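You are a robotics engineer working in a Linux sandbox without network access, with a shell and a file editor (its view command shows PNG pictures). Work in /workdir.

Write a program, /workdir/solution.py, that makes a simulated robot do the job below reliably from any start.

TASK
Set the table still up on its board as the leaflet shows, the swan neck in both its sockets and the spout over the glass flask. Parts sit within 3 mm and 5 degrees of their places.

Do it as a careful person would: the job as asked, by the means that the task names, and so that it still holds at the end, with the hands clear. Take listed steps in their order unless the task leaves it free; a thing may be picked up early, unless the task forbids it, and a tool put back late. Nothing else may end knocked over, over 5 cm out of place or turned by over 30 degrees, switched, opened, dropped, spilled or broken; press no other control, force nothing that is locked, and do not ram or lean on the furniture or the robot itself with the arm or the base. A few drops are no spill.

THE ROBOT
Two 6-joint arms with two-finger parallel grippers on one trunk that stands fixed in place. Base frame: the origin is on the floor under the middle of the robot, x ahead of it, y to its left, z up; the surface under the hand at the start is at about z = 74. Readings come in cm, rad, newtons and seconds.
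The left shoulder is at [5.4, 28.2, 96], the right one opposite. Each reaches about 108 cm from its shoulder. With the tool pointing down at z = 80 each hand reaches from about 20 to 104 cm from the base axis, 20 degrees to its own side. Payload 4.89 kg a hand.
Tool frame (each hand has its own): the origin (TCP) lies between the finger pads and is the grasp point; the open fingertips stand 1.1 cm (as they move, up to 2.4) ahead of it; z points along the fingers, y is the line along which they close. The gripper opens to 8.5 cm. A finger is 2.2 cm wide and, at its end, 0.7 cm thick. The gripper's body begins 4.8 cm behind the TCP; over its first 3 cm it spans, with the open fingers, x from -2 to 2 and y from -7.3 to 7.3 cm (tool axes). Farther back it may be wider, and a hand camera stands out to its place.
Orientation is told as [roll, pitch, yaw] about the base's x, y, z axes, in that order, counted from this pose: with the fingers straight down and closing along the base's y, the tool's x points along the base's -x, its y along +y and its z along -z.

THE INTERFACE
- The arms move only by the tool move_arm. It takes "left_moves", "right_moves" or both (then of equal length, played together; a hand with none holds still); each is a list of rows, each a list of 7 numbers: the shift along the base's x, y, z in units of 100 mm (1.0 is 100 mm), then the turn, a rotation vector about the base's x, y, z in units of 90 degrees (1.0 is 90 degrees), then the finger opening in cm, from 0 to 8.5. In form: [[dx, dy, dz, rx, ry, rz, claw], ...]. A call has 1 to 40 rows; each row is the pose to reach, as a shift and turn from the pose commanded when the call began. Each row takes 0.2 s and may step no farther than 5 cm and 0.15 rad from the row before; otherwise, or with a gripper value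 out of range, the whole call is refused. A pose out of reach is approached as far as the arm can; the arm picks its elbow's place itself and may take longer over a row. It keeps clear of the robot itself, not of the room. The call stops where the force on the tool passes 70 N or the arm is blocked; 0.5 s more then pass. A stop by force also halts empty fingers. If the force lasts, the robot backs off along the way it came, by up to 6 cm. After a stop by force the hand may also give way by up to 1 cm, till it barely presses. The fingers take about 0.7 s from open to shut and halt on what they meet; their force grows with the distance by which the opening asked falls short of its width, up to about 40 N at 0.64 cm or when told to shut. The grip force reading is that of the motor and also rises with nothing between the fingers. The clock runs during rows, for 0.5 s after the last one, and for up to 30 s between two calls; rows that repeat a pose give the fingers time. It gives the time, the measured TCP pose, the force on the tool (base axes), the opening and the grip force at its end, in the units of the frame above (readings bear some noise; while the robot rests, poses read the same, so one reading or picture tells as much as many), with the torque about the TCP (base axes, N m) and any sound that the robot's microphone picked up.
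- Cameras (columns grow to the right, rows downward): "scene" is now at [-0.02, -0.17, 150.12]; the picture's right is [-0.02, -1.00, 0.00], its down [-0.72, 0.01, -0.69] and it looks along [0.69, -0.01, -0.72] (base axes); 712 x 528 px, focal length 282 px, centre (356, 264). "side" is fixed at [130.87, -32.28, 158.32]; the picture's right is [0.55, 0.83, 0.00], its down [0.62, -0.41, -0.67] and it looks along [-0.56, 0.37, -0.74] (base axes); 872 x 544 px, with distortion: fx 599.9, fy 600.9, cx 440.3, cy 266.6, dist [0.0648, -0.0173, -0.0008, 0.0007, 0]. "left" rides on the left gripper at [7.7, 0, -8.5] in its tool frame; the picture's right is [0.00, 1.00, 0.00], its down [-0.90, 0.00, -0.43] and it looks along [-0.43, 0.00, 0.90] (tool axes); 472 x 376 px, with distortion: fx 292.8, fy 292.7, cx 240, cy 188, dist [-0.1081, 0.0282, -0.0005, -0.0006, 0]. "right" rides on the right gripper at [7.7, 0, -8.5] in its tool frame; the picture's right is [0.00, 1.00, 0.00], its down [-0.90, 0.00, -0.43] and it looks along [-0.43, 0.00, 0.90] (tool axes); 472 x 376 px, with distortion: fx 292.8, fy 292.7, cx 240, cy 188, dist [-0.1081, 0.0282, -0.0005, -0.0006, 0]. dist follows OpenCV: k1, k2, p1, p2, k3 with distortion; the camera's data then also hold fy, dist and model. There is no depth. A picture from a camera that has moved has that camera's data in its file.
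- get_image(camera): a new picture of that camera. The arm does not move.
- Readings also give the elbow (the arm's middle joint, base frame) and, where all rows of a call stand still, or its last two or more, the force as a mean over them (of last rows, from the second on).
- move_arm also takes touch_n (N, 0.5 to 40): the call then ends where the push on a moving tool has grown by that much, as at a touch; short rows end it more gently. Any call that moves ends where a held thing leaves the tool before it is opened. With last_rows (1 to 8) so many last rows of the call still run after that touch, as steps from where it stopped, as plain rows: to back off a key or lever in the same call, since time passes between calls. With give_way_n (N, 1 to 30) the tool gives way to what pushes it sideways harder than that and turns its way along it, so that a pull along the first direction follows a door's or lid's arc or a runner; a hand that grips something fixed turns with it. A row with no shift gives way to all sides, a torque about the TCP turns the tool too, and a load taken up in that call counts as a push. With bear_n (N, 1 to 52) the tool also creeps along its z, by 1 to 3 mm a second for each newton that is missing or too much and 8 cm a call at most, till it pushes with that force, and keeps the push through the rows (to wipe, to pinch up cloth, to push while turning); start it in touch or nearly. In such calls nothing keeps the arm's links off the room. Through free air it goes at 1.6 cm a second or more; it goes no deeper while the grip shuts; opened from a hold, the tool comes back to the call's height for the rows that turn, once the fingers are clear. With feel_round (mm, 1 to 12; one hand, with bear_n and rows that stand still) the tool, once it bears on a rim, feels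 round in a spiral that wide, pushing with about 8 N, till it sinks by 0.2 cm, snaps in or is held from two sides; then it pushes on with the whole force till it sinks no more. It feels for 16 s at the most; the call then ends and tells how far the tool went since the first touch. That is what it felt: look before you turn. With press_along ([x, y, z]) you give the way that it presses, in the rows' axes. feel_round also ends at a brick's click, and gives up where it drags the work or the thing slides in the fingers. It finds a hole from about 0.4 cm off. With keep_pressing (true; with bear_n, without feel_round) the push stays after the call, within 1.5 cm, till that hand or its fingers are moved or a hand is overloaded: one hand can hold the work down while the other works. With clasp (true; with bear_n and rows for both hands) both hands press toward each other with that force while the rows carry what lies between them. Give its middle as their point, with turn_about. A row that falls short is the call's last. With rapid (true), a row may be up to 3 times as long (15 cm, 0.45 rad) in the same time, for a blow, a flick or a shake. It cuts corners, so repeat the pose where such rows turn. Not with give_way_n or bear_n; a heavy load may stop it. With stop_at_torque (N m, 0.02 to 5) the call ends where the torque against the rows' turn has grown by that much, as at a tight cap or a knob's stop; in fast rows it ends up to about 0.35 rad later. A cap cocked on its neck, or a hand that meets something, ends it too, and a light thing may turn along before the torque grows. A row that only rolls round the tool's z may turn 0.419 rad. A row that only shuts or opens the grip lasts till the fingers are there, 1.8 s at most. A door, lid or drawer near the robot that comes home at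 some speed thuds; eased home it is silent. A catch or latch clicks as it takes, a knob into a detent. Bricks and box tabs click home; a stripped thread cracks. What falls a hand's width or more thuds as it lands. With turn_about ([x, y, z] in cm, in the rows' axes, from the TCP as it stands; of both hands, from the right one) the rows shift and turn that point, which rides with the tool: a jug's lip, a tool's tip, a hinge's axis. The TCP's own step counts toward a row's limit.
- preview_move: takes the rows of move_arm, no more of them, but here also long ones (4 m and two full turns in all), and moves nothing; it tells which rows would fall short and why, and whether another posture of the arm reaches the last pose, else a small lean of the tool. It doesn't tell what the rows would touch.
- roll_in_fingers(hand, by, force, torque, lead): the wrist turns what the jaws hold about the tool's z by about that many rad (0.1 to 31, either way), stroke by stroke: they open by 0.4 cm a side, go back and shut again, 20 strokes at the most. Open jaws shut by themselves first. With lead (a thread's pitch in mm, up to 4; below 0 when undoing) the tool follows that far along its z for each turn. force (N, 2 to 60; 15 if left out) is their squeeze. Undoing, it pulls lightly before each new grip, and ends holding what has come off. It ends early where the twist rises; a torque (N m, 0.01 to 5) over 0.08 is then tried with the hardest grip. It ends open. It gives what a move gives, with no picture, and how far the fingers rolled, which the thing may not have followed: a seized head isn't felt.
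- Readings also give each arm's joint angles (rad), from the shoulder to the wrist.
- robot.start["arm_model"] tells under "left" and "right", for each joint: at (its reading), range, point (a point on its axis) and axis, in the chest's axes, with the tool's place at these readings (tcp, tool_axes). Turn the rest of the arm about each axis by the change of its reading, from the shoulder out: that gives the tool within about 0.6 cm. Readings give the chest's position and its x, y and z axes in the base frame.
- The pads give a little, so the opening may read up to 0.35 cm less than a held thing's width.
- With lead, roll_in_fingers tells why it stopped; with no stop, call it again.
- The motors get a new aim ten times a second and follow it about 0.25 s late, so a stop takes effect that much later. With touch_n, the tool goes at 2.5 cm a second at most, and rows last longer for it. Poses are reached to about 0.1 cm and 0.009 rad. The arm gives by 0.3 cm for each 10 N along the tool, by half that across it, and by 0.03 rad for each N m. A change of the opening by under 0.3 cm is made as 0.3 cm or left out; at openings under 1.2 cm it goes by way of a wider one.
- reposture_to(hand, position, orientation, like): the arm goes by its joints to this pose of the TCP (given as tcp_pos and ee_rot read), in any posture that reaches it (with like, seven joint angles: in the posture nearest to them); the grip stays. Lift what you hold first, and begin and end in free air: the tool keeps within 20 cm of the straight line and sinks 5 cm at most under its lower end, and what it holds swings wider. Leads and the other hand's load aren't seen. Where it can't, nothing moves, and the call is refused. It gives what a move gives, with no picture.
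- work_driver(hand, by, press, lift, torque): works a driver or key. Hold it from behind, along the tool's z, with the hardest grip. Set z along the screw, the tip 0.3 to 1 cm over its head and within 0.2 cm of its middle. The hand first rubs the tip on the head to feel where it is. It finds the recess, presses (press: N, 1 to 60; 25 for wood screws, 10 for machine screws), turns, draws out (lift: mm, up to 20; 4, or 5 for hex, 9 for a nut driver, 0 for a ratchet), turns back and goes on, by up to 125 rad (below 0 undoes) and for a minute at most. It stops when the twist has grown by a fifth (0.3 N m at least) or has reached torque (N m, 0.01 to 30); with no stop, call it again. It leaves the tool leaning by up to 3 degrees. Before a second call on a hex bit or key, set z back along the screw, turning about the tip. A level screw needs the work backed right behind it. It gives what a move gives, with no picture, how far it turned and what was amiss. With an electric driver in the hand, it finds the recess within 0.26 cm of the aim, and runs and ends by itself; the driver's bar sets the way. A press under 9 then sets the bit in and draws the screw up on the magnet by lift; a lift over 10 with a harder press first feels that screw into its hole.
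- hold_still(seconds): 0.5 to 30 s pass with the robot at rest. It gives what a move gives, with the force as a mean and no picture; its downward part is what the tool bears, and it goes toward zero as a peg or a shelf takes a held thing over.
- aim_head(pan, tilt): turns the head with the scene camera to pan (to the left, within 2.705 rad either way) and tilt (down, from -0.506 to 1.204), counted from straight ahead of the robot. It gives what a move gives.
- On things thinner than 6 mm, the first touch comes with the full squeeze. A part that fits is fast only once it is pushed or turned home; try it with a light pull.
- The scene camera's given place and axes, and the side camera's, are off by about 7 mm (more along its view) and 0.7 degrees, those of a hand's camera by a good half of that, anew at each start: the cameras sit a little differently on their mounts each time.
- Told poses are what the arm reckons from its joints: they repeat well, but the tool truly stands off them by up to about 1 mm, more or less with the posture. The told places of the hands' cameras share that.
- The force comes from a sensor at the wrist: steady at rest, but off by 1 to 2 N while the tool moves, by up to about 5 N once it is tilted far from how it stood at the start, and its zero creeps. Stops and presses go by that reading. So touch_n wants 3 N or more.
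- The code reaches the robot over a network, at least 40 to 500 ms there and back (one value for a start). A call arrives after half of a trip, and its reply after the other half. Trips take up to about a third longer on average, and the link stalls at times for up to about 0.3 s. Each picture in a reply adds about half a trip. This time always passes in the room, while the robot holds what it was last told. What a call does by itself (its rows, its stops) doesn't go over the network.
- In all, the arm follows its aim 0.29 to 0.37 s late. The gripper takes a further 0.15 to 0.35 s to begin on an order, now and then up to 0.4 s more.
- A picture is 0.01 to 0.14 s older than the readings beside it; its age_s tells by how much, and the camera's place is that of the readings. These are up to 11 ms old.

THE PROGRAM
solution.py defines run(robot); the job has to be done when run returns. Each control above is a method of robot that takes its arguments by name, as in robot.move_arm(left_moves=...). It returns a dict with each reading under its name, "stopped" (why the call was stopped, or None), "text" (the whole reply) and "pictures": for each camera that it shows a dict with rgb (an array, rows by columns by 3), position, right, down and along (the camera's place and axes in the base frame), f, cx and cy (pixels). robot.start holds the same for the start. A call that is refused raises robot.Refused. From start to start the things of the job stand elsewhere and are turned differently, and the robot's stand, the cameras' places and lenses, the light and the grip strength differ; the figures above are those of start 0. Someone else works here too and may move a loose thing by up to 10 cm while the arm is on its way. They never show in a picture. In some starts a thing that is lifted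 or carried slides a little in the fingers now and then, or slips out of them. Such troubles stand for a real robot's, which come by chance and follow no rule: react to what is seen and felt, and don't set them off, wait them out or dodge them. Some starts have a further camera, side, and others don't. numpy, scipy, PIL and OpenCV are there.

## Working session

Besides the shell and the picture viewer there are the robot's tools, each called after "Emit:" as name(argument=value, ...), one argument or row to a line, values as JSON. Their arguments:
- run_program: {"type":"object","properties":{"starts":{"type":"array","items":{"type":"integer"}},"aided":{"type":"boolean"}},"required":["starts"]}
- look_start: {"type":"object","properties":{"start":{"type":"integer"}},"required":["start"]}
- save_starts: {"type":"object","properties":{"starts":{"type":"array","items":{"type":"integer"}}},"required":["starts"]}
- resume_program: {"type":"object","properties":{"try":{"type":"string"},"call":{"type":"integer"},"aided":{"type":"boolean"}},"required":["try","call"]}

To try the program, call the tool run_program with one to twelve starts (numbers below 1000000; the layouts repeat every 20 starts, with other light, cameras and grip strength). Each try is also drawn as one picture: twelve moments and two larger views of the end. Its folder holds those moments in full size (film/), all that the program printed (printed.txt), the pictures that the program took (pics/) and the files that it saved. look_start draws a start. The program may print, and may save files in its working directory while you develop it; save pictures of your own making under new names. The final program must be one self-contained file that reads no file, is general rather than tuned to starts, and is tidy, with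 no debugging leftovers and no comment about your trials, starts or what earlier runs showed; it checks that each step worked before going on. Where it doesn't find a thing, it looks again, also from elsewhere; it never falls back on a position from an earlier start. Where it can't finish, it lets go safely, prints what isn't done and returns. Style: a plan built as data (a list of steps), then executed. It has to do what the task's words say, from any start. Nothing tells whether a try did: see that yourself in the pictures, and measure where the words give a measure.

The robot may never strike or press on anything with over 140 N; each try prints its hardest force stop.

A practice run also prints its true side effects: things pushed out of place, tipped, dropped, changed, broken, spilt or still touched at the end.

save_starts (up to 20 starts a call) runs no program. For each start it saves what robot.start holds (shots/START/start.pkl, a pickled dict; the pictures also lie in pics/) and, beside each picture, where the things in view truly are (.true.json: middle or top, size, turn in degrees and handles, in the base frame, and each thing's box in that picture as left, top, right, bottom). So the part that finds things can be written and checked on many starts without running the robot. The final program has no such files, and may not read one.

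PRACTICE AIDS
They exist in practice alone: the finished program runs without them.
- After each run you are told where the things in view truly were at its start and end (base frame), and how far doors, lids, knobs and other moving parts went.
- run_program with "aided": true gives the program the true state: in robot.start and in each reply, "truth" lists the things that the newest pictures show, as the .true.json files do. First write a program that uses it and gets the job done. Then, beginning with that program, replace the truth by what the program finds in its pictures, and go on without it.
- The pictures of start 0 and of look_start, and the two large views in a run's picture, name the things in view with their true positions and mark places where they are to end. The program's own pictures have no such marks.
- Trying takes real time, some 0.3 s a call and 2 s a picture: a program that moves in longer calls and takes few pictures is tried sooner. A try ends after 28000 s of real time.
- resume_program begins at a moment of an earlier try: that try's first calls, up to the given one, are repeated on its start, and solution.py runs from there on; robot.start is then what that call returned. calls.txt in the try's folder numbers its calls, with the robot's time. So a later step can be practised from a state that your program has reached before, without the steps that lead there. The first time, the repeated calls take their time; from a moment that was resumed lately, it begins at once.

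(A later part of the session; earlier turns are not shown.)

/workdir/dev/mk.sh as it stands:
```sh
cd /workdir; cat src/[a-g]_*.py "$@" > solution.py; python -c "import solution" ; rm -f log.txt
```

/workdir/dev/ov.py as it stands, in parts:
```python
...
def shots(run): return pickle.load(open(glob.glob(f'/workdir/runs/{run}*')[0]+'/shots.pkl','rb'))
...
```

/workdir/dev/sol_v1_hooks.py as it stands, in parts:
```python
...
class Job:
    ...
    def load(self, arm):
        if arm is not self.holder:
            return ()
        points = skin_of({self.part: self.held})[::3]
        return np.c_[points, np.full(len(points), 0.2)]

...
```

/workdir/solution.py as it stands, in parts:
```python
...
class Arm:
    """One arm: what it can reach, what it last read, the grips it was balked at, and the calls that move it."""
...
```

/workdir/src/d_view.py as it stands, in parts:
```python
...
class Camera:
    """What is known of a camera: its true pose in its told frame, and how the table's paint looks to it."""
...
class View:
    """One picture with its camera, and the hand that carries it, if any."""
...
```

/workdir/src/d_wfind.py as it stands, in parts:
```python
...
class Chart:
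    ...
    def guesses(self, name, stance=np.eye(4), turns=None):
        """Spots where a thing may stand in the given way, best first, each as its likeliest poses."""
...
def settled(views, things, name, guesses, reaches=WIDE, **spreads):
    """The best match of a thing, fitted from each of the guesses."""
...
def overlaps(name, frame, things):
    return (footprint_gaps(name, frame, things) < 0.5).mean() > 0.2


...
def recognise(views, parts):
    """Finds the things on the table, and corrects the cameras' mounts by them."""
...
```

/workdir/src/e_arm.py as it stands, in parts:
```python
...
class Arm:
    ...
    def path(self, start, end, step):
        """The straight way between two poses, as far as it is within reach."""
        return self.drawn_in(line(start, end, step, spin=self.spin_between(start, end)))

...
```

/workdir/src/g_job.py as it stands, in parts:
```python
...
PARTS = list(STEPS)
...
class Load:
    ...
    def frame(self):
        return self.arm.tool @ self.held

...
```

View /workdir/runs/035_start47/film.png

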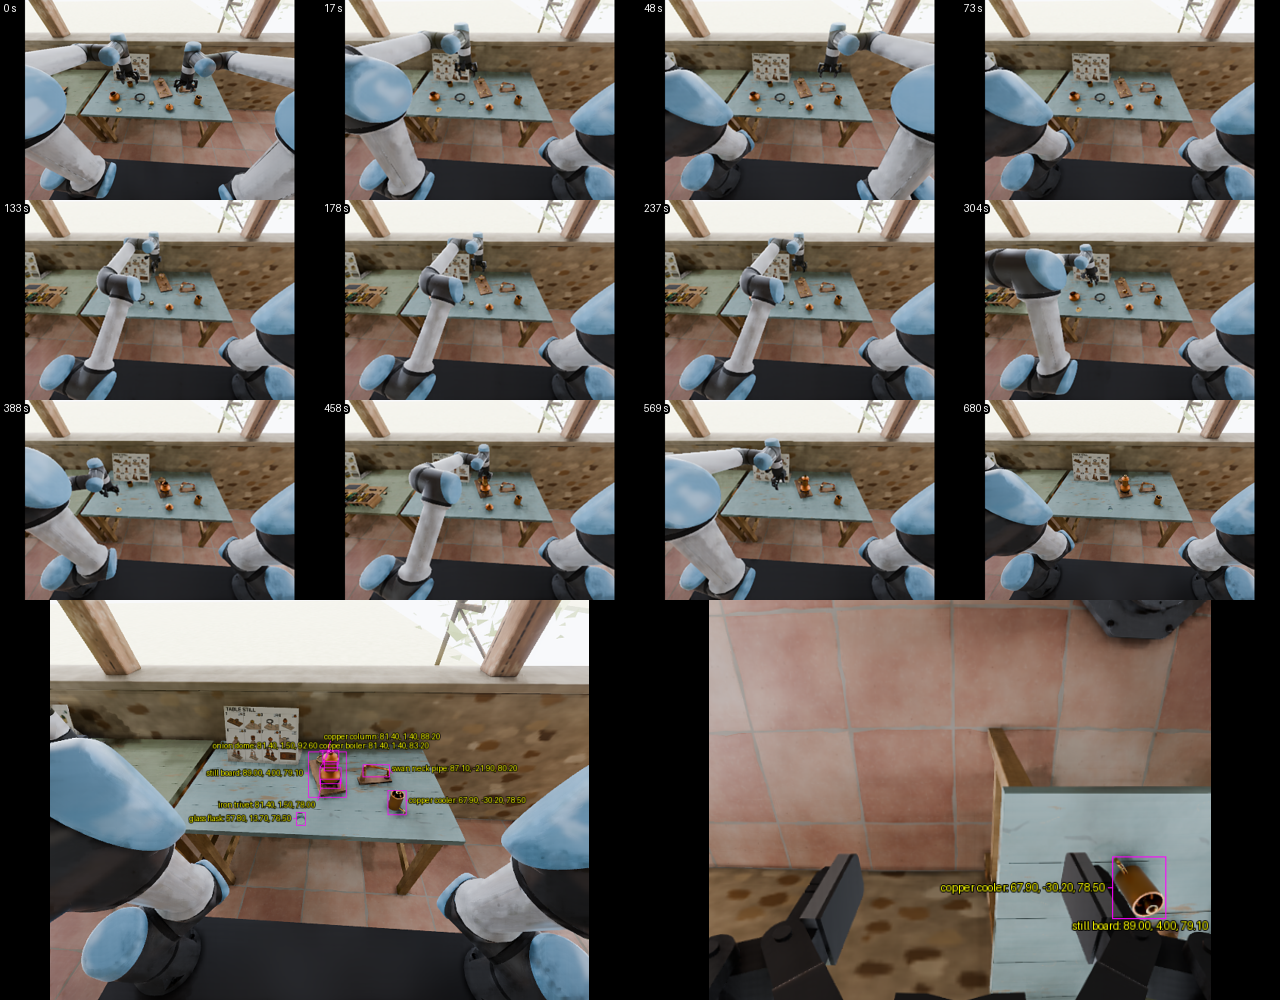

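```bash
cd /workdir && cat > dev/model.py <<'EOF'
_ai=Arm.__init__
def _ai2(self,robot,hand):
    if 'arm_model' not in robot.start: robot.start['arm_model']=_pk.load(open(__import__('glob').glob('/workdir/shots/*/start.pkl')[0],'rb'))['arm_model']
    _ai(self,robot,hand)
Arm.__init__=_ai2
EOF
sh dev/mk.sh dev/hooks.py dev/model.py; wc -l solution.py
```

```text
2030 solution.py
```

Emit:
resume_program(
  try="035_start47",
  call=50,
  aided=true,
)

```text
start 47: the program ran to its end; ended at 1669 s after 615 calls; force stops 0; side effects: none; picture: runs/043_start47/film.png
truly, at the start (base frame, cm): still board middle [88.7, 4.5, 79.1], turned 20.0 degrees; spirit burner middle [66.1, 13.6, 75.7], turned -117.0 degrees; iron trivet middle [70.5, 25.0, 76.2], turned -21.0 degrees; copper boiler middle [71.4, 50.5, 77.5], turned 123.0 degrees; brass sieve middle [57.5, 42.4, 75.7], turned -132.0 degrees; copper column middle [91.4, 39.9, 76.5], turned 83.0 degrees; onion dome middle [61.2, -3.1, 76.9], turned 150.0 degrees; copper cooler middle [67.9, -30.2, 78.5], turned -139.0 degrees; swan neck pipe middle [87.1, -21.9, 80.2], turned -80.0 degrees; glass flask middle [57.8, 13.7, 76.5], turned -124.0 degrees; pipe rest middle [87.1, -21.9, 77.7], turned -80.0 degrees
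truly, at the end (base frame, cm): still board middle [84.9, 3.9, 79.1], turned 18.0 degrees; spirit burner middle [66.1, 13.6, 75.7], turned -117.0 degrees; iron trivet middle [70.5, 25.0, 76.2], turned -21.0 degrees; copper boiler middle [71.4, 50.5, 77.5], turned 123.0 degrees; brass sieve middle [57.5, 42.4, 75.7], turned -132.0 degrees; copper column middle [91.4, 39.9, 76.5], turned 83.0 degrees; onion dome middle [61.2, -3.1, 76.9], turned 150.0 degrees; copper cooler middle [67.9, -30.2, 78.5], turned -139.0 degrees; swan neck pipe middle [87.1, -21.9, 80.2], turned -80.0 degrees; glass flask middle [57.8, 13.7, 76.5], turned -124.0 degrees
Setback: the burner is not where it was.
Setback: no grip brings the burner to its place.
Setback: the burner is not where it was.
Setback: no grip brings the burner to its place.
Setback: the burner is not where it was.
Setback: no grip brings the burner to its place.
Setback: the burner is not where it was.
Setback: no grip brings the burner to its place.
Setback: the burner is not where it was.
Setback: the burner is nowhere to be seen.
Setback: the burner is not where it was.
Not in place: burner, trivet, boiler, sieve, column, dome, flask, cooler, neck.
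highs | DRAW, search boa, DRAW, search boa, DRAW, search boa, search bur, search bur, search bur, search bur, search bur, search bur, search bur, search bur, search bur
final bur 16.63, tri 24.60 y-39, boi 49.75, sie 46.84, col 42.62, dom 22.93, fla 38.15, coo 40.87 y-157, nec 29.27 y-98
```

```bash
cd /workdir && cut -c1-200 runs/043_start47/log.txt | grep -v "^[0-9]* *\(move\|hold\)" | head -90
```

```text
3   look 0 survey/sweep 
5   look 1 survey/sweep 
7   look 2 survey/sweep 
9   look 3 survey/sweep 
11   look 4 survey/sweep 
13   look 5 survey/sweep 
15   look 6 survey/sweep 
17   look 7 survey/sweep 
20   look 8 survey/sweep 
22   look 9 survey/sweep 
24   look 10 survey/sweep 
26   look 11 survey/sweep 
28   look 12 survey/sweep 
30   look 13 survey/sweep 
32   look 14 survey/sweep 
35   look 15 draw_board/approach 
   refind 0 board err [0.04, -0.15, 0.06] -0.2 [0.44, 0.33, 0.8, 0.62, 274.0]
37   look 16 draw_board/approach 
   refind 0 board err [0.06, -0.18, 0.11] -0.4 [0.49, 0.43, 0.91, 0.84, 796.0]
40   look 17 draw_board/grasp 
   refind 0 board err [0.02, -0.19, 0.2] -0.3 [0.5, 0.44, 0.85, 0.62, 983.0]
50   look 18 search/look_round 
54   look 19 search/look_round 
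58   look 20 search/look_round 
   NOTE search board err [0.01, -0.19, 0.04] 0.1 lean 0 False
60   look 21 draw_board/approach 
   refind 0 board err [0.01, -0.18, 0.08] 0.1 [0.6, 0.56, 0.87, 0.96, 621.0]
62   look 22 draw_board/approach 
   refind 0 board err [0.01, -0.18, 0.13] 0.1 [0.63, 0.56, 0.9, 0.87, 818.0]
65   look 23 draw_board/grasp 
   refind 0 board err [-0.01, -0.18, 0.2] 0.1 [0.54, 0.48, 0.86, 0.76, 1004.0]
75   look 24 search/look_round 
79   look 25 search/look_round 
83   look 26 search/look_round 
   NOTE search board err [0.03, -0.13, 0.04] 0.1 lean 0 False
85   look 27 draw_board/approach 
   refind 0 board err [0.04, -0.13, 0.07] 0.1 [0.67, 0.63, 0.85, 0.99, 655.0]
87   look 28 draw_board/approach 
   refind 0 board err [0.04, -0.13, 0.11] 0.1 [0.57, 0.52, 0.9, 0.91, 836.0]
90   look 29 draw_board/grasp 
   refind 0 board err [0.03, -0.13, 0.17] 0.2 [0.46, 0.39, 0.92, 0.86, 992.0]
100   look 30 search/look_round 
104   look 31 search/look_round 
108   look 32 search/look_round 
   NOTE search board err [-0.02, -0.14, 0.04] 0.2 lean 0 False
== burner
110   look 33 take/approach TRUE [66.1, 13.6, 75.7] y-117 t0 z74.0
   refind 0 burner err [-8.73, 28.7, 0.0]  [0.52, 0.55, 0.93, 0.65, 183.0]
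112   look 34 take/approach TRUE [66.1, 13.6, 75.7] y-117 t0 z74.0
   refind 0 burner err [-8.76, 28.66, 0.0]  [0.32, 0.38, 0.77, 0.63, 274.0]
115   look 35 take/grasp TRUE [66.1, 13.6, 75.7] y-117 t0 z74.0
   TROUBLE the burner is not where it was
122   look 36 search/look_round TRUE [66.1, 13.6, 75.7] y-117 t0 z74.0
126   look 37 search/look_round TRUE [66.1, 13.6, 75.7] y-117 t0 z74.0
130   look 38 search/look_round TRUE [66.1, 13.6, 75.7] y-117 t0 z74.0
133   look 39 search/sweep TRUE [66.1, 13.6, 75.7] y-117 t0 z74.0
135   look 40 search/sweep TRUE [66.1, 13.6, 75.7] y-117 t0 z74.0
137   look 41 search/sweep TRUE [66.1, 13.6, 75.7] y-117 t0 z74.0
139   look 42 search/sweep TRUE [66.1, 13.6, 75.7] y-117 t0 z74.0
141   look 43 search/sweep TRUE [66.1, 13.6, 75.7] y-117 t0 z74.0
143   look 44 search/sweep TRUE [66.1, 13.6, 75.7] y-117 t0 z74.0
145   look 45 search/sweep TRUE [66.1, 13.6, 75.7] y-117 t0 z74.0
147   look 46 search/sweep TRUE [66.1, 13.6, 75.7] y-117 t0 z74.0
150   look 47 search/sweep TRUE [66.1, 13.6, 75.7] y-117 t0 z74.0
152   look 48 search/sweep TRUE [66.1, 13.6, 75.7] y-117 t0 z74.0
154   look 49 search/sweep TRUE [66.1, 13.6, 75.7] y-117 t0 z74.0
156   look 50 search/sweep TRUE [66.1, 13.6, 75.7] y-117 t0 z74.0
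158   look 51 search/sweep TRUE [66.1, 13.6, 75.7] y-117 t0 z74.0
160   look 52 search/sweep TRUE [66.1, 13.6, 75.7] y-117 t0 z74.0
162   look 53 search/sweep TRUE [66.1, 13.6, 75.7] y-117 t0 z74.0
   NOTE search burner err [36.79, 13.26, 2.95]  lean 144 False
== burner
   TROUBLE no grip brings the burner to its place
167   look 54 search/look_round TRUE [66.1, 13.6, 75.7] y-117 t0 z74.0
171   look 55 search/look_round TRUE [66.1, 13.6, 75.7] y-117 t0 z74.0
175   look 56 search/look_round TRUE [66.1, 13.6, 75.7] y-117 t0 z74.0
178   look 57 search/sweep TRUE [66.1, 13.6, 75.7] y-117 t0 z74.0
180   look 58 search/sweep TRUE [66.1, 13.6, 75.7] y-117 t0 z74.0
182   look 59 search/sweep TRUE [66.1, 13.6, 75.7] y-117 t0 z74.0
184   look 60 search/sweep TRUE [66.1, 13.6, 75.7] y-117 t0 z74.0
186   look 61 search/sweep TRUE [66.1, 13.6, 75.7] y-117 t0 z74.0
188   look 62 search/sweep TRUE [66.1, 13.6, 75.7] y-117 t0 z74.0
190   look 63 search/sweep TRUE [66.1, 13.6, 75.7] y-117 t0 z74.0
192   look 64 search/sweep TRUE [66.1, 13.6, 75.7] y-117 t0 z74.0
195   look 65 search/sweep TRUE [66.1, 13.6, 75.7] y-117 t0 z74.0
197   look 66 search/sweep TRUE [66.1, 13.6, 75.7] y-117 t0 z74.0
199   look 67 search/sweep TRUE [66.1, 13.6, 75.7] y-117 t0 z74.0
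201   look 68 search/sweep TRUE [66.1, 13.6, 75.7] y-117 t0 z74.0
203   look 69 search/sweep TRUE [66.1, 13.6, 75.7] y-117 t0 z74.0
205   look 70 search/sweep TRUE [66.1, 13.6, 75.7] y-117 t0 z74.0
```

```bash
cd /workdir && cat src/d_view.py src/d_wfind.py
```

```text
# ---------------------------------------------------------------- pictures

MID_TABLE = np.array(list(itertools.product(range(54, 86), range(-48, 49), [TABLE_Z])))


def ramp(values, zero, one):
    return np.clip((values - zero) / (one - zero), 0, 1)


def sample(image, pixels):
    pixels = pixels.astype(np.float32)
    return cv2.remap(image, pixels[..., 0], pixels[..., 1], cv2.INTER_LINEAR, borderMode=cv2.BORDER_REPLICATE)


def finger_tip(opening):
    """How far the fingertips stand ahead of the TCP."""
    return np.sqrt(5.7 ** 2 - (opening / 2 - 0.6) ** 2) - 3.28


@lru_cache(maxsize=64)
def finger_bars(opening):
    """The fingers and their links as bars: each one's frame in the tool, its half sizes, its half width at its end."""
    tip, half = finger_tip(opening), opening / 2
    inner, outer = (half + 0.75, tip - 4.45), (half + 2.55, tip - 5.1)
    swing = np.arcsin((half - 0.6) / 5.7) - 0.58
    crank = (3.06 + 3.17 * np.cos(swing), -8.35 - 3.17 * np.sin(swing))
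    links = [((half + 0.35, tip - 0.35), (half + 0.35, tip - 3.5), 0.35, 1.1, 1.1),
             ((half + 0.95, tip - 1.7), (half + 0.95, tip - 4.4), 0.35, 0.7, 0.7),
             (inner, outer, 0.4, 0.8, 0.8), (outer, crank, 0.5, 1.1, 1.3), (inner, (1.3, -7.75), 0.5, 1.3, 2.1)]
    bars = []
    for (start, end, thick, wide, flare), side in itertools.product(links, (-1, 1)):
        (y, z), (run, rise) = np.add(start, end) / 2, np.subtract(end, start)
        frame = pose((0, side * y, z), (np.arctan2(rise, side * run), 0, 0))
        bars.append((frame, np.array([wide, np.hypot(run, rise) / 2 + 0.35, thick]), flare))
    return bars


class Camera:
    """What is known of a camera: its true pose in its told frame, and how the table's paint looks to it."""

    def __init__(self):
        self.mount = np.eye(4)
        self.certainty = np.diag(np.repeat([0.45, 0.008], 3) ** -2.0)
        self.paint = None


class View:
    """One picture with its camera, and the hand that carries it, if any."""

    def __init__(self, picture, camera, tool=None, opening=8.5):
        axes = np.stack([picture["right"], picture["down"], picture["along"]], 1)
        self.told = pose(picture["position"], Rotation.from_matrix(axes).as_rotvec())
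        self.camera, self.tool, self.opening = camera, tool, opening
        self.focal = np.array([picture["f"], picture.get("fy", picture["f"])])
        self.centre = np.array([picture["cx"], picture["cy"]])
        self.lens = np.array(picture.get("dist", np.zeros(5)), float)
        self.rgb = np.asarray(picture["rgb"])[..., :3]
        self.size = np.array(self.rgb.shape[1::-1])
        r, g, b = np.moveaxis(np.log(cv2.GaussianBlur(self.rgb.astype(np.float32), (0, 0), 0.6) + 25), 2, 0)
        self.tones = np.dstack([(r + 2 * g + b) / 4, (r - b) * 0.9, (g - (r + b) / 2) * 1.2])

    @property
    def frame(self):
        return self.told @ self.camera.mount

    @cached_property
    def stuffs(self):
        """For each pixel how much it looks like each stuff; the last layer is 0 where the hand hides the room."""
        small = cv2.resize(self.tones, None, fx=0.25, fy=0.25, interpolation=cv2.INTER_AREA)
        free = ~self.behind_fingers(self.points_at(np.indices(small.shape[1::-1]).T.reshape(-1, 2) * 4 + 1.5, 40))
        if self.camera.paint is None:
            pixels = self.project(MID_TABLE[~self.behind_fingers(MID_TABLE)])
            self.camera.paint = np.median(sample(self.tones, pixels[None, self.within(pixels)])[0], 0)
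        tones, paint = small.reshape(-1, 3)[free], self.camera.paint
        for width in (0.08, 0.05):
            alike = tones[(np.abs(tones - paint) < np.array([8, 1, 0.5]) * width).all(1)]
            paint = np.median(alike, 0) if len(alike) > 500 else paint
        self.camera.paint = (self.camera.paint + paint) / 2
        light, warm, green = np.moveaxis(self.tones - paint, 2, 0)
        wood = ramp(warm, 0.2, 0.35) * ramp(warm, 0.9, 0.7) * ramp(green, 0.05, 0) * ramp(light, -1.3, -0.9)
        glass = ramp(green, 0.04, 0.1) * ramp(warm, 0.16, 0.06)
        paper = ramp(green, -0.02, -0.05) * ramp(warm, 0.04, 0.1) * ramp(warm, 0.42, 0.3) * ramp(light, -0.9, -0.6)
        metal = np.maximum(ramp(warm, 0.15, 0.4) * (1 - 0.45 * wood), 0.7 * ramp(light, -1.1, -1.5))
        iron = ramp(light, -0.45, -0.8) * ramp(warm, 0.35, 0.2)
        table = ramp(warm, 0.25, 0.1) * ramp(light, -0.95, -0.55) * (1 - glass) * (1 - paper)
        free = cv2.resize(free.reshape(small.shape[:2]).astype(np.float32), tuple(self.size))
        return (np.dstack([table, metal, iron, wood, glass, paper, 1 + 0 * table]) * free[..., None]).astype(np.float32)

    def project(self, points):
        local = carry(inverse(self.frame), points)
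        flat = np.clip(local[..., :2] / np.maximum(local[..., 2:], 0.1), -3, 3)
        x, y = flat[..., 0], flat[..., 1]
        k1, k2, p1, p2, k3 = self.lens
        rr = np.minimum(x * x + y * y, 2.0)
        gain = 1 + rr * (k1 + rr * (k2 + rr * k3))
        curved = np.stack([x * gain + 2 * p1 * x * y + p2 * (rr + 2 * x * x),
                           y * gain + 2 * p2 * x * y + p1 * (rr + 2 * y * y)], -1)
        return curved * self.focal + self.centre

    def points_at(self, pixels, depth):
        flat = cv2.undistortPoints(((pixels - self.centre) / self.focal)[:, None], np.eye(3), self.lens)[:, 0]
        return carry(self.frame, depth * np.c_[flat, np.ones(len(flat))])

    def within(self, pixels, margin=0):
        return ((pixels >= margin) & (pixels <= self.size - 1 - margin)).all(-1)

    def behind_fingers(self, points):
        hidden = np.zeros(len(points), bool)
        if self.tool is not None:
            for frame, size, _ in finger_bars(round(self.opening, 1)):
                back = inverse(self.tool @ frame)
                near, far = ray_spans(carry(back, points), carry(back, self.frame[:3, 3]), -size - 0.08, size + 0.08)
                hidden |= far > near
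        return hidden

    def shows(self, points, things):
        """Which points are hidden neither by the hand nor by the things."""
        eye = self.frame[:3, 3]
        seen = ~self.behind_fingers(points)
        for name, frame in things.items():
            back, shape = inverse(frame), SHAPES[name]
            local, local_eye = carry(back, points), carry(back, eye)
            off_ray = np.linalg.norm(np.cross(shape.middle - local_eye, unit(local - local_eye)), axis=1)
            asked = seen & (off_ray < shape.radius)
            if asked.any():
                seen[asked] = ~shape.hides(local[asked], local_eye)
        return seen

    def edges(self, name, things, reach):
        """Pairs the visible edge points of one of the things with edges in the picture.

        Gives the points, their outward normals in the picture, how far out the picture's edge lies
        and how much to trust it; None where too little is in view.
        """
        shape, frame = SHAPES[name], things[name]
        middle = carry(frame, shape.middle)
        extent = shape.radius * self.focal[0] / np.linalg.norm(middle - self.frame[:3, 3])
        if not self.within(self.project(middle), -1.5 * extent):
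            return None
        points, along, away, stuff = shape.edges(carry(inverse(frame), self.frame[:3, 3]))
        points, along, away = carry(frame, points), along @ frame[:3, :3].T, away @ frame[:3, :3].T
        pixels = self.project(points)
        keep = np.flatnonzero(self.within(pixels, 4))
        keep = keep[thinned(np.c_[pixels[keep], points[keep] @ self.frame[:3, 2] * 6], 2 + reach / 2)]
        keep = keep[self.shows(points[keep] + 0.06 * away[keep], things)]
        if len(keep) < 12:
            return None
        points, pixels = points[keep], pixels[keep]
        normals = unit(self.project(points + 0.01 * along[keep]) - pixels)[:, ::-1] * [1, -1]
        normals[((self.project(points + 0.01 * away[keep]) - pixels) * normals).sum(1) < 0] *= -1
        return points, normals, *self.nearest_edges(pixels, normals, stuff[keep], reach)

    def nearest_edges(self, pixels, normals, stuff, reach):
        span = int(np.ceil(reach * 1.5)) + 1
        steps = np.arange(-span - 0.5, span + 0.75, 0.5)
        lines = pixels[:, None] + steps[:, None] * normals[:, None]
        sideways = normals[:, None, ::-1] * [1, -1]
        tones = sum(sample(self.tones, lines + side * sideways) for side in (-1.3, 0, 1.3)) / 3
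        strength = np.linalg.norm(tones[:, 2:] - tones[:, :-2], axis=-1)
        before, here, after, steps = strength[:, :-2], strength[:, 1:-1], strength[:, 2:], steps[2:-2]
        own = sample(self.stuffs, lines)[np.arange(len(lines)), :, stuff]
        fading = np.where(stuff[:, None] == UNSEEN, 0, own[:, :-4] - own[:, 4:])
        sense = ramp(fading, -0.35, -0.1)
        merit = np.sqrt(here) * ((here > before) & (here >= after)) * np.exp(-0.5 * (steps / reach) ** 2)
        merit *= (0.15 + sense) * (1 + np.clip(fading, 0, 0.5))
        best = np.arange(len(pixels)), merit.argmax(1)
        bend = np.minimum(before[best] - 2 * here[best] + after[best], -1e-6)
        offsets = steps[best[1]] + np.clip(0.25 * (before[best] - after[best]) / bend, -0.5, 0.5)
        return offsets, ramp(here[best], 0.015, 0.085) * (merit[best] > 0) * (0.2 + 0.8 * sense[best])


# ---------------------------------------------------------------- finding and measuring

CELL = 0.5
LEVEL = 1.5
# How many pixels from where it is expected an edge is looked for, in each round of a fit.
CLOSE = (5, 4, 3, 2, 1.5, 1.5)
WIDE = (9, 7, 5, 4, 3, 3, 2, 1.5)
WIDEST = (13, 11, *WIDE)

# How a thing may differ from its guess: spreads of three shifts and three turns in the anchor's frame.
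Leeway = namedtuple("Leeway", "anchor spreads")


def standing(name, frame, shift=2.0, turn=0.3, height=0.02, lean=0.0):
    turn = 0.0 if KINDS[name].fold == 0 and lean_of(frame) < 0.3 else turn
    return Leeway(pose(frame[:3, 3]), np.array([shift, shift, height, lean, lean, turn]))


def twist_rows(frame, points, gradients):
    """How the pixel offsets change as the points are shifted and turned in the given frame."""
    return np.c_[gradients @ frame[:3, :3], np.cross(points - frame[:3, 3], gradients) @ frame[:3, :3]]


def fit(views, things, leeways, reaches=WIDE, learn=False):
    """Lays the edges of the things with a leeway on those in the views. Gives their poses.

    With learn, the cameras' mounts are corrected along with them.
    """
    cameras = list({id(view.camera): view.camera for view in views}.values()) if learn else []
    slots = {key: slice(6 * index, 6 * index + 6) for index, key in enumerate([*leeways, *cameras])}
    scales = np.concatenate([leeway.spreads for leeway in leeways.values()] + [np.ones(6)] * len(cameras))
    prior = block_diag(np.eye(6 * len(leeways)), *[camera.certainty for camera in cameras])
    state, placed, mounts = np.zeros(len(scales)), dict(things), [camera.mount for camera in cameras]
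    for reach in reaches:
        normal, pull = prior.copy(), -prior @ state
        for view, name in itertools.product(views, leeways):
            if not (paired := view.edges(name, placed, reach)):
                continue
            points, normals, offsets, trust = paired
            pixels = view.project(points)
            weights = 0.2 * trust / (1 + (2 * offsets / reach) ** 2) ** 2
            gradients = np.stack([((view.project(points + 1e-3 * axis) - pixels) * normals).sum(1) * 1e3
                                  for axis in np.eye(3)], 1)
            rows = np.zeros((len(points), len(state)))
            rows[:, slots[name]] = twist_rows(placed[name] @ inverse(things[name]) @ leeways[name].anchor,
                                              points, gradients)
            if learn:
                rows[:, slots[view.camera]] = -twist_rows(view.frame, points, gradients)
            rows *= scales
            normal += rows.T @ (rows * weights[:, None])
            pull += rows.T @ (weights * offsets)
        state += np.linalg.solve(normal, pull)
        moves = {key: pose(*np.split((state * scales)[slot], 2)) for key, slot in slots.items()}
        for name, (anchor, _) in leeways.items():
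            placed[name] = anchor @ moves[name] @ inverse(anchor) @ things[name]
        for camera, mount in zip(cameras, mounts):
            camera.mount = mount @ moves[camera]
    for camera in cameras:
        doubt = np.linalg.inv(normal)[slots[camera], slots[camera]]
        camera.certainty = np.linalg.inv(doubt + np.diag(np.repeat([0.01, 0.0003], 3) ** 2))
    return {name: placed[name] for name in leeways}


class Match(namedtuple("Match", "frame edges crown inside outside points")):
    """How well views bear out a thing at a pose: its edges, those of its upper part, its colour, its surroundings."""

    @property
    def score(self):
        return self.edges * ramp(self.inside, -0.3, 0.7) * ramp(self.outside, 0.2, 0.9)

    @property
    def evidence(self):
        return (self.edges - 0.4) * self.points


def agreement(offsets, trust):
    return np.sqrt(trust) * np.exp(-0.5 * (offsets / 0.9) ** 2)


def match(views, things, name):
    shape, frame = SHAPES[name], things[name]
    index = shape.sparse[shape.stuff[shape.sparse] != UNSEEN]
    index = index[::1 + len(index) // 300]
    skin, outward = carry(frame, (shape.points + 0.1 * shape.normals)[index]), shape.normals[index] @ frame[:3, :3].T
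    edges, crown, inside, outside = ([np.zeros(0)] for _ in range(4))
    for view in views:
        if not (paired := view.edges(name, things, 1.5)):
            continue
        points, normals, offsets, trust = paired
        edges.append(agreement(offsets, trust))
        crown.append(edges[-1][points[:, 2] > 0.6 * skin[:, 2].max() + 0.4 * skin[:, 2].min()])
        seen = view.within(view.project(skin)) & ((outward * unit(view.frame[:3, 3] - skin)).sum(1) > 0.35)
        seen[seen] = view.shows(skin[seen], things)
        columns, rows = np.round(view.project(skin[seen])).astype(int).T
        inside.append(view.stuffs[rows, columns, shape.stuff[index[seen]]])
        beyond = view.project(points) + 2.5 * normals
        beyond = beyond[view.shows(view.points_at(beyond, 100), things)]
        if len(beyond):
            outside.append(1 - sample(view.stuffs, beyond[None])[0, :, shape.stuff[0]])
    edges, crown, inside, outside = map(np.concatenate, (edges, crown, inside, outside))
    return Match(frame, edges.sum() / (len(edges) + 5), crown.sum() / (len(crown) + 3),
                 inside.sum() / (len(inside) + 2), (outside.sum() + 2) / (len(outside) + 2), len(edges))


def best_views(views, point, most):
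    """The views that show a point from nearest, with the hand out of the way."""
    ring = point + 3 * np.array([[1, 0, 0], [-1, 0, 0], [0, 1, 0], [0, -1, 0], [0, 0, 1]])
    merits = [(view.within(view.project(ring)) & ~view.behind_fingers(ring)).mean() ** 2
              / np.linalg.norm(view.frame[:3, 3] - point) for view in views]
    return [views[index] for index in np.argsort(merits)[::-1][:most] if merits[index] > 0]
< truncated lines 284-310 >
...percentile(runs[:, 0], 35), np.percentile(runs[:, 1], 65)))
        return np.array(ends).T

    def votes(self, name, stance):
        """For each spot, how much it looks as if the thing stood there with bare table round it."""
        shape = SHAPES[name]
        points, stuff = carry(stance, shape.points[shape.sparse]), shape.stuff[shape.sparse]
        half = int(np.abs(points[:, :2]).max() / CELL) + 7
        cells = np.round(points[:, :2] / CELL).astype(int) + half
        levels = np.round(points[:, 2] / LEVEL).astype(int)
        voting = (stuff != UNSEEN) & ((shape.normals[shape.sparse] @ stance[2, :3]) > -0.5)
        weights = shape.weights * voting / (shape.weights @ voting)
        inside = 0
        for level, kind in set(zip(levels[voting], stuff[voting])):
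            kernel, chosen = np.zeros((2 * half + 1,) * 2, np.float32), (levels == level) & (stuff == kind)
            np.add.at(kernel, tuple(cells[chosen].T), weights[chosen])
            inside = inside + cv2.filter2D(self.level(level)[kind], -1, kernel, borderType=cv2.BORDER_CONSTANT)
        if TABLE in stuff:
            return inside
        bare = np.ones((2 * half + 1,) * 2, bool)
        bare[tuple(cells[voting].T)] = False
        distance = ndimage.distance_transform_edt(ndimage.binary_opening(bare, iterations=2, border_value=1)) * CELL
        ring = ((distance > 0.6) & (distance < 2.2)).astype(np.float32)
        ground = np.minimum(self.level(0)[TABLE] + self.level(1)[WOOD] * self.on_wood, 1)
        around = cv2.filter2D(ground, -1, ring / ring.sum(), borderType=cv2.BORDER_CONSTANT)
        return inside * (0.15 + around)

    def guesses(self, name, stance=np.eye(4), turns=None):
        """Spots where a thing may stand in the given way, best first, each as its likeliest poses."""
        lying = abs(stance[2, 2]) < 0.95
        if turns is None:
            fold = 1 if lying else KINDS[name].fold
            turns = np.radians(np.arange(0, 360 / fold, 5 if SHAPES[name].radius > 9 else 10) if fold else [0])
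        stances = [spun(turn) @ stance for turn in turns]
        votes = np.stack([self.votes(name, turned) for turned in stances])
        best = votes.max(0)
        peaks = np.argwhere((best == ndimage.maximum_filter(best, 9)) & (best > max(0.5 * best.max(), 0.08)))
        for row, column in peaks[np.argsort(-best[tuple(peaks.T)])]:
            window = np.s_[max(row - 2, 0):row + 3, max(column - 2, 0):column + 3]
            near, spots = votes[:, window[0], window[1]].reshape(len(turns), -1), self.spots[window].reshape(-1, 3)
            tops = near.max(1)
            ways = np.flatnonzero((tops == ndimage.maximum_filter(tops, 5, mode="wrap")) & (tops > 0.85 * tops.max()))
            ways = ways[np.argsort(-tops[ways])][:5]
            if lying:
                ways = [*ways[:2], *(ways[0] + np.arange(1, 8) * len(turns) // 8) % len(turns)]
            yield [pose(spots[near[way].argmax()]) @ stances[way] for way in ways]


def settled(views, things, name, guesses, reaches=WIDE, **spreads):
    """The best match of a thing, fitted from each of the guesses."""
    views, matches = best_views(views, carry(guesses[0], SHAPES[name].middle), 4), []
    for guess in guesses:
        placed = {**things, name: guess}
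        placed.update(fit(views, placed, {name: standing(name, guess, **spreads)}, reaches))
        matches.append(match(views, placed, name))
    return max(matches, key=lambda found: found.evidence)


def refined(views, things, name, frame, pivot):
    """The best match of a thing near a pose, fitted again and again from small shifts and turns about a point."""
    chance, anchor, best = np.random.default_rng(0), pose(pivot), None
    for _ in range(4):
        jolts = [pose(*chance.normal(0, [[0.35], [0.11]], (2, 3))) for _ in range(10)]
        guesses = [frame] + [anchor @ jolt @ inverse(anchor) @ frame for jolt in jolts]
        found = settled(views, things, name, guesses, (11, *WIDE), height=1.0, lean=0.3)
        if best and found.evidence < best.evidence + 3:
            break
        best, frame = found, found.frame
    return best


def lookalikes(name, frame):
    """The poses in which a thing looks the same."""
    steps = KINDS[name].fold or 24
    return np.array([frame @ spun(2 * np.pi * step / steps) for step in range(steps)])


def skin_of(things, fine=False):
    skins = [carry(frame, SHAPES[name].points[SHAPES[name].fine if fine else SHAPES[name].sparse])
             for name, frame in things.items()]
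    return np.concatenate([np.zeros((0, 3)), *skins])


def top_of(name, frame):
    return skin_of({name: frame})[:, 2].max()


def apart(name, first, second):
    """How far any point of a thing lies apart in two poses."""
    return np.linalg.norm(skin_of({name: first}) - skin_of({name: second}), axis=1).max()


def without(things, *names):
    return {name: frame for name, frame in things.items() if name not in names}


def footprint_gaps(name, frame, things):
    """How far, seen from above, each point of a thing at this pose lies from the things."""
    others = skin_of(things)
    return cKDTree(others[others[:, 2] > TABLE_Z + 0.1, :2]).query(skin_of({name: frame})[:, :2])[0]


def overlaps(name, frame, things):
    return (footprint_gaps(name, frame, things) < 0.5).mean() > 0.2


def identify(chart, things, names, least=0.22):
    """Finds the named things upright on the spots that the known things leave free; surest first."""
    options = []
    for name in names:
        spots = (poses for poses in itertools.islice(chart.guesses(name), 25) if not overlaps(name, poses[0], things))
        options += [(name, settled(chart.views, things, name, poses)) for poses in itertools.islice(spots, 5)]
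    found = {}
    for name, option in sorted(options, key=lambda pair: -pair[1].score):
        if name not in found and option.score > least and not overlaps(name, option.frame, {**things, **found}):
            found[name] = option.frame
    return found


@lru_cache
def stances_of(name):
    """The likeliest poses in which a part can rest on a flat top at the origin."""
    shape, stances = SHAPES[name], [np.eye(4)]
    middle = shape.points[shape.fine].mean(0)
    planes = ConvexHull(shape.points[shape.sparse] - middle).equations
    feet = -planes[:, :3] * planes[:, 3:]
    stable = planes[(feet @ planes[:, :3].T + planes[:, 3]).max(1) < 0.02]
    for *down, depth in stable[np.argsort(-stable[:, 3])]:
        ups = np.array([stance[2, :3] for stance in stances])
        if (lookalikes(name, np.eye(4))[:, :3, :3] @ down @ ups.T).min() > -np.cos(0.5):
            turn = pose(turn=Rotation.align_vectors([-UP], [down])[0].as_rotvec())
            stances.append(pose(-depth * UP) @ turn @ pose(-middle))
    return stances[:5]


def beyond_board(board, points):
    """How far points lie outside the board's outline."""
    return (np.abs(carry(inverse(board), points)[..., :2]) - (14.5, 6.5)).max(-1)


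def neck_guesses(chart, things):
    """Poses of the neck along which the views show copper that none of the things accounts for."""
    spots = chart.spots[:, :, None] + np.arange(0, 28, CELL)[:, None] * UP
    known = skin_of({name: frame for name, frame in things.items() if SHAPES[name].stuff[0] == METAL}, fine=True)
    total = 0
    for view in chart.views:
        free, pixels = np.ones(view.size[::-1], np.float32), view.project(known)
        free[tuple(np.round(pixels[view.within(pixels)]).astype(int).T[::-1])] = 0
        layers = np.dstack([ramp(view.stuffs[..., METAL], 0.4, 0.9), view.stuffs[..., UNSEEN]])
        pixels = view.project(spots.reshape(len(spots), -1, 3))
        total += sample(layers * cv2.erode(free, np.ones((5, 5)))[..., None], pixels) * view.within(pixels)[..., None]
    copper = np.pad((total[..., 0] / (total[..., 1] + 0.4)).reshape(spots.shape[:3]) ** 2, 20)
    copper = ndimage.maximum_filter(copper, 2) + copper
    middle = np.mean(NECK_RUN, 0)
    turns = Rotation.random(6000, random_state=0)
    cells = np.round((NECK_LINE - middle) @ turns.inv().as_matrix() / CELL).astype(int)
    offsets = cells @ (np.array(copper.strides) // copper.itemsize)
    options = []
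    for seed in np.argsort(-copper.ravel())[:1500]:
        scores = copper.ravel()[seed + offsets].mean(1)
        place = spots[0, 0, 0] + CELL * (np.array(np.unravel_index(seed, copper.shape)) - 20)
        options.append((scores.max(), pose(place, turns[scores.argmax()].as_rotvec()) @ pose(-middle)))
    chosen = []
    for _, frame in sorted(options, key=lambda option: -option[0]):
        if len(chosen) < 12 and all(apart("neck", frame, other) > 1.5 for other in chosen):
            chosen.append(frame)
    return [[frame] for frame in chosen]


def bedded(views, things, name, frame):
    """A part's pose laid flat on the table in its nearest stance, unless the views speak against that."""
    middle, ups = carry(frame, SHAPES[name].middle), [frame[:3, :3] @ stance[2, :3] for stance in stances_of(name)]
    turn = Rotation.align_vectors([UP], [max(ups, key=lambda up: up[2])])[0].as_rotvec()
    level = pose(middle, turn) @ pose(-middle) @ frame
    level = raised(level, TABLE_Z - skin_of({name: level}, fine=True)[:, 2].min())
    if apart(name, level, frame) > 1.4:
        return frame
    flat, free = settled(views, things, name, [level]), match(views, {**things, name: frame}, name)
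    return flat.frame if flat.edges > 0.85 * free.edges else frame


def identify_fallen(chart, things, name):
    """Finds a part in any pose on the table or the board, by edges that the other things don't account for."""
    views, solid = chart.views, cKDTree(skin_of(without(things, "board"), fine=True))
    known = [cKDTree(np.concatenate([np.zeros((1, 2))] + [view.project(paired[0]) for other in things
                                                          if (paired := view.edges(other, things, 0.5))]))
             for view in views]

    def possible(frame, give):
        skin = skin_of({name: frame})
        floor = TABLE_Z + BOARD_TOP * (beyond_board(things["board"], skin) < -give)
        return (solid.query(skin)[0] < 0.3).mean() < 0.12 and (skin[:, 2] - floor).min() > -0.6

    def evidence(frame):
        total = 0
        for view, tree in zip(views, known):
            if paired := view.edges(name, {**things, name: frame}, 1.5):
                total += (agreement(*paired[2:]) - 0.3)[tree.query(view.project(paired[0]))[0] > 2].sum()
        return total

    guesses = neck_guesses(chart, things) if name == "neck" else []
    for stance, height in () if guesses else itertools.product(stances_of(name), (0, BOARD_TOP)):
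        spots = (poses for poses in chart.guesses(name, raised(stance, height)) if possible(poses[0], 2)
                 and not (height and beyond_board(things["board"], carry(poses[0], SHAPES[name].middle)) > 1.5))
        guesses += itertools.islice(spots, 4)
    options = [settled(views, things, name, poses, WIDEST, height=0.5, lean=0.15) for poses in guesses]
    merits = [evidence(option.frame) * ramp(option.score, 0, 0.3) * possible(option.frame, 0.5) for option in options]
    if max(merits, default=0) < 40:
        return {}
    frame = options[np.argmax(merits)].frame
    if name == "neck":
        frame = refined(views, things, name, frame, carry(frame, SHAPES[name].middle)).frame
    return {name: bedded(views, things, name, frame)}


def askew(name, seat):
    """Ways in which a part may sit badly: the neck leaning in its sockets, another part caught on a rim."""
    if name == "neck":
        high, low = np.add(NECK_ENDS, 1.2 * UP)
        return [seat @ pose(low, unit(high - low) * lean) @ pose(-low) for lean in (-0.24, -0.12, 0.12, 0.24)]
    return [raised(seat, 0.8) @ pose(turn=0.3 * spun(way)[:3, 0]) for way in np.radians(range(0, 360, 60))]


def find_seated(views, things, name, seats):
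    """The best match of a part at one of the seats: upright, or askew where that shows clearly better."""
    upright = settled(views, things, name, seats, shift=0.7, turn=0.1)
    guesses = [frame for seat in seats for frame in (seat, *askew(name, seat))]
    leaning = settled(views, things, name, guesses, shift=0.7, turn=0.1, height=0.4, lean=0.1)
    return leaning if leaning.edges > 1.15 * upright.edges else upright


def identify_neck(chart, things):
    """Finds the pipe rest, and the neck if it stands on it."""
    found = identify(chart, things, ["rest"])
    if found:
        turned = [found["rest"] @ spun(turn) for turn in (0, np.pi)]
        neck = find_seated(chart.views, things, "neck", [raised(rest, NECK_ON_REST) for rest in turned])
        if neck.score > 0.3:
            rest = min(turned, key=lambda frame: np.linalg.norm(turn_between(frame, neck.frame)))
            found = {"rest": rest, "neck": neck.frame}
    return found


def mark_match(views, things, name, frame):
    return match(views, {**things, name: frame, MARKS[name]: frame}, MARKS[name])


def aim_mark(views, things, name):
    """A part's pose, turned about its axis till its mark lies where the views show it."""
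    views, half = best_views(views, things[name][:3, 3], 6), 180 // KINDS[name].fold
    turned = [things[name] @ spun(turn) for turn in np.radians(range(-half, half, 2))]
    return max((mark_match(views, things, name, frame) for frame in turned), key=lambda found: found.evidence).frame


def borne_out(views, things, name, least):
    """Whether the views show a thing's edges at its pose, those of its mark too."""
    if name in MARKS and (mark := mark_match(views, things, name, things[name])).points > 20 and mark.edges < 0.25:
        return False
    return match(views, things, name).edges > least


def recognise(views, parts):
    """Finds the things on the table, and corrects the cameras' mounts by them."""
    found = identify(Chart(views), {}, ["board", "boiler", "trivet"], least=0.1)
    if not found:
        return found
    found = fit(views, found, {name: standing(name, frame) for name, frame in found.items()}, learn=True)
    chart = Chart(views)
    for guess, *_ in itertools.islice(chart.guesses("leaflet", turns=np.radians(np.arange(-135, -45, 3))), 1):
        found.update(fit(views, {"leaflet": guess}, {"leaflet": standing("leaflet", guess)}, (14, 12, 9, 7, 5, 3)))
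    found.update(identify_neck(chart, found))
    found.update(identify(chart, found, [name for name in parts if name not in (*found, "neck")]))
    leeways = {name: standing(name, frame, 0.5, 0.05) for name, frame in without(found, "leaflet").items()}
    near = [view for view in views if view.tool is not None]
    for camera in {view.camera for view in near}:
        camera.certainty = Camera().certainty
        fit([view for view in near if view.camera is camera], found, leeways, CLOSE, learn=True)
    found.update(fit(near, found, leeways, CLOSE[2:]))
    found.update({name: aim_mark(near, found, name) for name in MARKS if name in found})
    return found
```

```bash
cd /workdir && cat > /tmp/t50.py <<'EOF'
import pickle,sys,numpy as np
sys.path.insert(0,'/workdir')
exec(''.join(open(f).read() for f in sorted(__import__('glob').glob('/workdir/src/[a-g]_*.py'))))
S=pickle.load(open(sys.argv[1]+'/shots.pkl','rb'))
n=int(sys.argv[2]) if len(sys.argv)>2 else 15
print({k:np.round(f[:3,3],1).tolist() for k,f in S[n]['things'].items()})
cams={k:Camera() for k in ('left','right','scene')}
views=[View(p,cams[p['cam']],p['tool'],p['w']) for p in S[:n]]
_id=identify
def identify(chart, things, names, least=0.22):
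    for name in names:
        spots = (poses for poses in itertools.islice(chart.guesses(name), 25) if not overlaps(name, poses[0], things))
        for poses in itertools.islice(spots, 5):
            o=settled(chart.views, things, name, poses)
            print(name,np.round(o.frame[:2,3],1),'score %.2f'%o.score,np.round(o[1:],2))
    return _id(chart,things,names,least)
f=recognise(views,PARTS)
print({k:np.round(v[:3,3],1).tolist() for k,v in f.items()})
for k,c in cams.items(): print(k,np.round(c.mount[:3,3],2),np.round(Rotation.from_matrix(c.mount[:3,:3]).as_rotvec(),3),c.paint)
EOF
python /tmp/t50.py runs/043_start47; sed -n 113,142p src/d_wfind.py
```

```text
{'trivet': [70.5, 24.9, 74.0], 'board': [97.5, 4.1, 74.0], 'boiler': [71.2, 50.5, 74.0], 'leaflet': [109.3, 40.6, 74.0], 'rest': [87.1, -22.0, 74.0], 'neck': [87.1, -22.0, 75.4], 'dome': [61.2, -3.1, 74.0], 'cooler': [69.1, -29.0, 74.0], 'burner': [57.4, 42.3, 74.0], 'column': [91.4, 39.8, 74.0], 'flask': [57.9, 13.6, 74.0], 'sieve': [65.7, 13.2, 74.0]}
board [97.8  3.9] score 0.44 [4.900e-01 4.500e-01 9.000e-01 8.400e-01 2.539e+03]
board [104.7 -61.2] score 0.06 [1.800e-01 2.000e-02 8.100e-01 4.400e-01 1.489e+03]
board [44.1 32.3] score 0.05 [1.800e-01 2.000e-01 6.800e-01 4.000e-01 2.132e+03]
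board [44.4 20.2] score 0.08 [1.60e-01 1.20e-01 6.80e-01 5.60e-01 1.77e+03]
board [ 44.9 -22. ] score 0.09 [2.000e-01 1.100e-01 6.600e-01 5.300e-01 1.893e+03]
boiler [71.3 50.3] score 0.39 [4.90e-01 4.60e-01 8.40e-01 7.50e-01 9.33e+02]
boiler [ 69.1 -29.4] score 0.21 [2.800e-01 3.300e-01 4.500e-01 9.200e-01 1.071e+03]
trivet [70.6 25. ] score 0.47 [5.000e-01 4.800e-01 6.500e-01 9.000e-01 1.201e+03]
trivet [113.1 -11.4] score 0.05 [1.40e-01 1.50e-01 5.40e-01 4.70e-01 7.41e+02]
trivet [113.3 -20.9] score 0.05 [1.60e-01 1.90e-01 5.00e-01 4.80e-01 9.11e+02]
trivet [114.1 -28.8] score 0.06 [1.60e-01 1.80e-01 4.30e-01 5.70e-01 8.52e+02]
trivet [115.  -32.5] score 0.06 [1.60e-01 1.90e-01 4.40e-01 5.60e-01 7.88e+02]
rest [ 87.1 -22. ] score 0.69 [7.000e-01 6.400e-01 8.500e-01 8.900e-01 1.075e+03]
rest [106.3 -58. ] score 0.12 [2.80e-01 1.00e-02 9.20e-01 5.10e-01 7.58e+02]
rest [101.8 -58. ] score 0.15 [3.10e-01 1.50e-01 8.90e-01 5.40e-01 8.37e+02]
rest [110.  -57.8] score 0.17 [3.30e-01 9.00e-02 9.20e-01 5.60e-01 7.07e+02]
rest [ 91.6 -18.7] score 0.13 [2.400e-01 4.200e-01 4.900e-01 6.600e-01 1.019e+03]
burner [57.4 42.3] score 0.50 [5.0e-01 3.9e-01 8.2e-01 9.3e-01 5.3e+02]
burner [66.1 13.5] score 0.48 [4.80e-01 2.50e-01 8.20e-01 9.90e-01 5.22e+02]
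burner [91.1 40. ] score 0.16 [4.50e-01 4.00e-01 7.90e-01 4.50e-01 5.12e+02]
burner [ 68.8 -29. ] score 0.13 [3.80e-01 3.80e-01 8.20e-01 4.50e-01 4.98e+02]
burner [60.1 -3.5] score 0.12 [3.9e-01 4.3e-01 9.4e-01 4.2e-01 5.3e+02]
sieve [57.6 42.4] score 0.49 [  0.49   0.59   0.8    0.99 307.  ]
sieve [60.6 -3.3] score 0.06 [4.20e-01 5.00e-01 8.70e-01 3.00e-01 3.15e+02]
sieve [65.8 13.3] score 0.31 [  0.37   0.39   0.6    0.85 289.  ]
sieve [91.9 40. ] score 0.16 [  0.47   0.39   0.74   0.44 306.  ]
sieve [ 69.  -29.1] score 0.15 [  0.32   0.39   0.72   0.52 295.  ]
column [61.6 -2.9] score 0.14 [3.40e-01 2.70e-01 6.10e-01 5.30e-01 8.39e+02]
column [91.4 39.8] score 0.45 [5.40e-01 4.80e-01 7.80e-01 7.80e-01 7.88e+02]
column [ 69.1 -29. ] score 0.20 [3.50e-01 3.30e-01 8.20e-01 5.90e-01 7.15e+02]
column [57.4 41.1] score 0.07 [1.50e-01 1.20e-01 3.20e-01 7.30e-01 7.68e+02]
column [121.2 -37.3] score 0.06 [1.50e-01 1.70e-01 4.10e-01 6.10e-01 2.34e+02]
dome [61.2 -3.1] score 0.69 [  0.69   0.6    0.8    0.99 551.  ]
dome [91.8 39.9] score 0.34 [4.20e-01 4.10e-01 6.90e-01 7.70e-01 5.37e+02]
dome [ 68.7 -29.2] score 0.26 [4.50e-01 5.00e-01 6.70e-01 6.20e-01 4.79e+02]
flask [57.9 13.6] score 0.43 [  0.55   0.65   0.49   0.89 455.  ]
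cooler [ 69.1 -29.1] score 0.57 [5.70e-01 5.10e-01 8.00e-01 9.90e-01 9.49e+02]
cooler [61.1 -3.4] score 0.15 [2.800e-01 2.600e-01 4.000e-01 7.500e-01 1.086e+03]
cooler [91.5 39.9] score 0.28 [3.400e-01 2.800e-01 5.400e-01 9.800e-01 1.037e+03]
cooler [114.9  70.7] score 0.10 [  0.27   0.27   0.36   0.59 178.  ]
cooler [111.2  72.8] score 0.14 [3.10e-01 2.50e-01 4.60e-01 6.10e-01 2.83e+02]
{'trivet': [70.5, 24.9, 74.0], 'board': [97.5, 4.1, 74.0], 'boiler': [71.2, 50.5, 74.0], 'leaflet': [109.3, 40.6, 74.0], 'rest': [87.1, -22.0, 74.0], 'neck': [87.1, -22.0, 75.4], 'dome': [61.2, -3.1, 74.0], 'cooler': [69.1, -29.0, 74.0], 'burner': [57.4, 42.3, 74.0], 'column': [91.4, 39.8, 74.0], 'flask': [57.9, 13.6, 74.0], 'sieve': [65.7, 13.2, 74.0]}
left [-0.14 -0.15  0.57] [0.005 0.005 0.005] [ 5.2488923  -0.14828219  0.05210467]
right [ 0.25 -0.13 -1.09] [-0.001 -0.003  0.006] [ 5.1977205  -0.06954336  0.05526126]
scene [-0.02  0.19 -0.23] [-0.008 -0.001  0.007] [ 5.1691175  -0.09724505  0.06857   ]


class Chart:
    """What the views show above each spot of the table, level by level."""

    def __init__(self, views, low=(25, -75), high=(130, 75), on_wood=False):
        self.views, self.on_wood, self.levels = views, on_wood, {}
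        self.spots = np.stack(np.meshgrid(*[np.arange(a, b, CELL) for a, b in zip(low, high)], [TABLE_Z],
                                          indexing="ij"), -1)[:, :, 0]

    def level(self, index):
        if index not in self.levels:
            total = np.zeros((*self.spots.shape[:2], UNSEEN + 1), np.float32)
            for view in self.views:
                pixels = view.project(self.spots + UP * index * LEVEL)
                total += sample(view.stuffs, pixels) * view.within(pixels)[..., None]
            self.levels[index] = np.moveaxis(total / (total[..., -1:] + 0.15), 2, 0).copy()
        return self.levels[index]

    def table(self):
        """The table top's lowest and highest x and y."""
        labels, _ = ndimage.label(ndimage.binary_opening(self.level(0)[TABLE] > 0.5, iterations=3))
        top = labels == 1 + np.bincount(labels.ravel(), minlength=2)[1:].argmax()
        ends = []
        for mask, marks in ((top.T, self.spots[:, 0, 0]), (top, self.spots[0, :, 1])):
            runs = np.array([marks[row][[0, -1]] for row in mask if row.sum() > 40] or [marks[[0, -1]]])
            ends.append((np.percentile(runs[:, 0], 35), np.percentile(runs[:, 1], 65)))
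        return np.array(ends).T

    def votes(self, name, stance):
```

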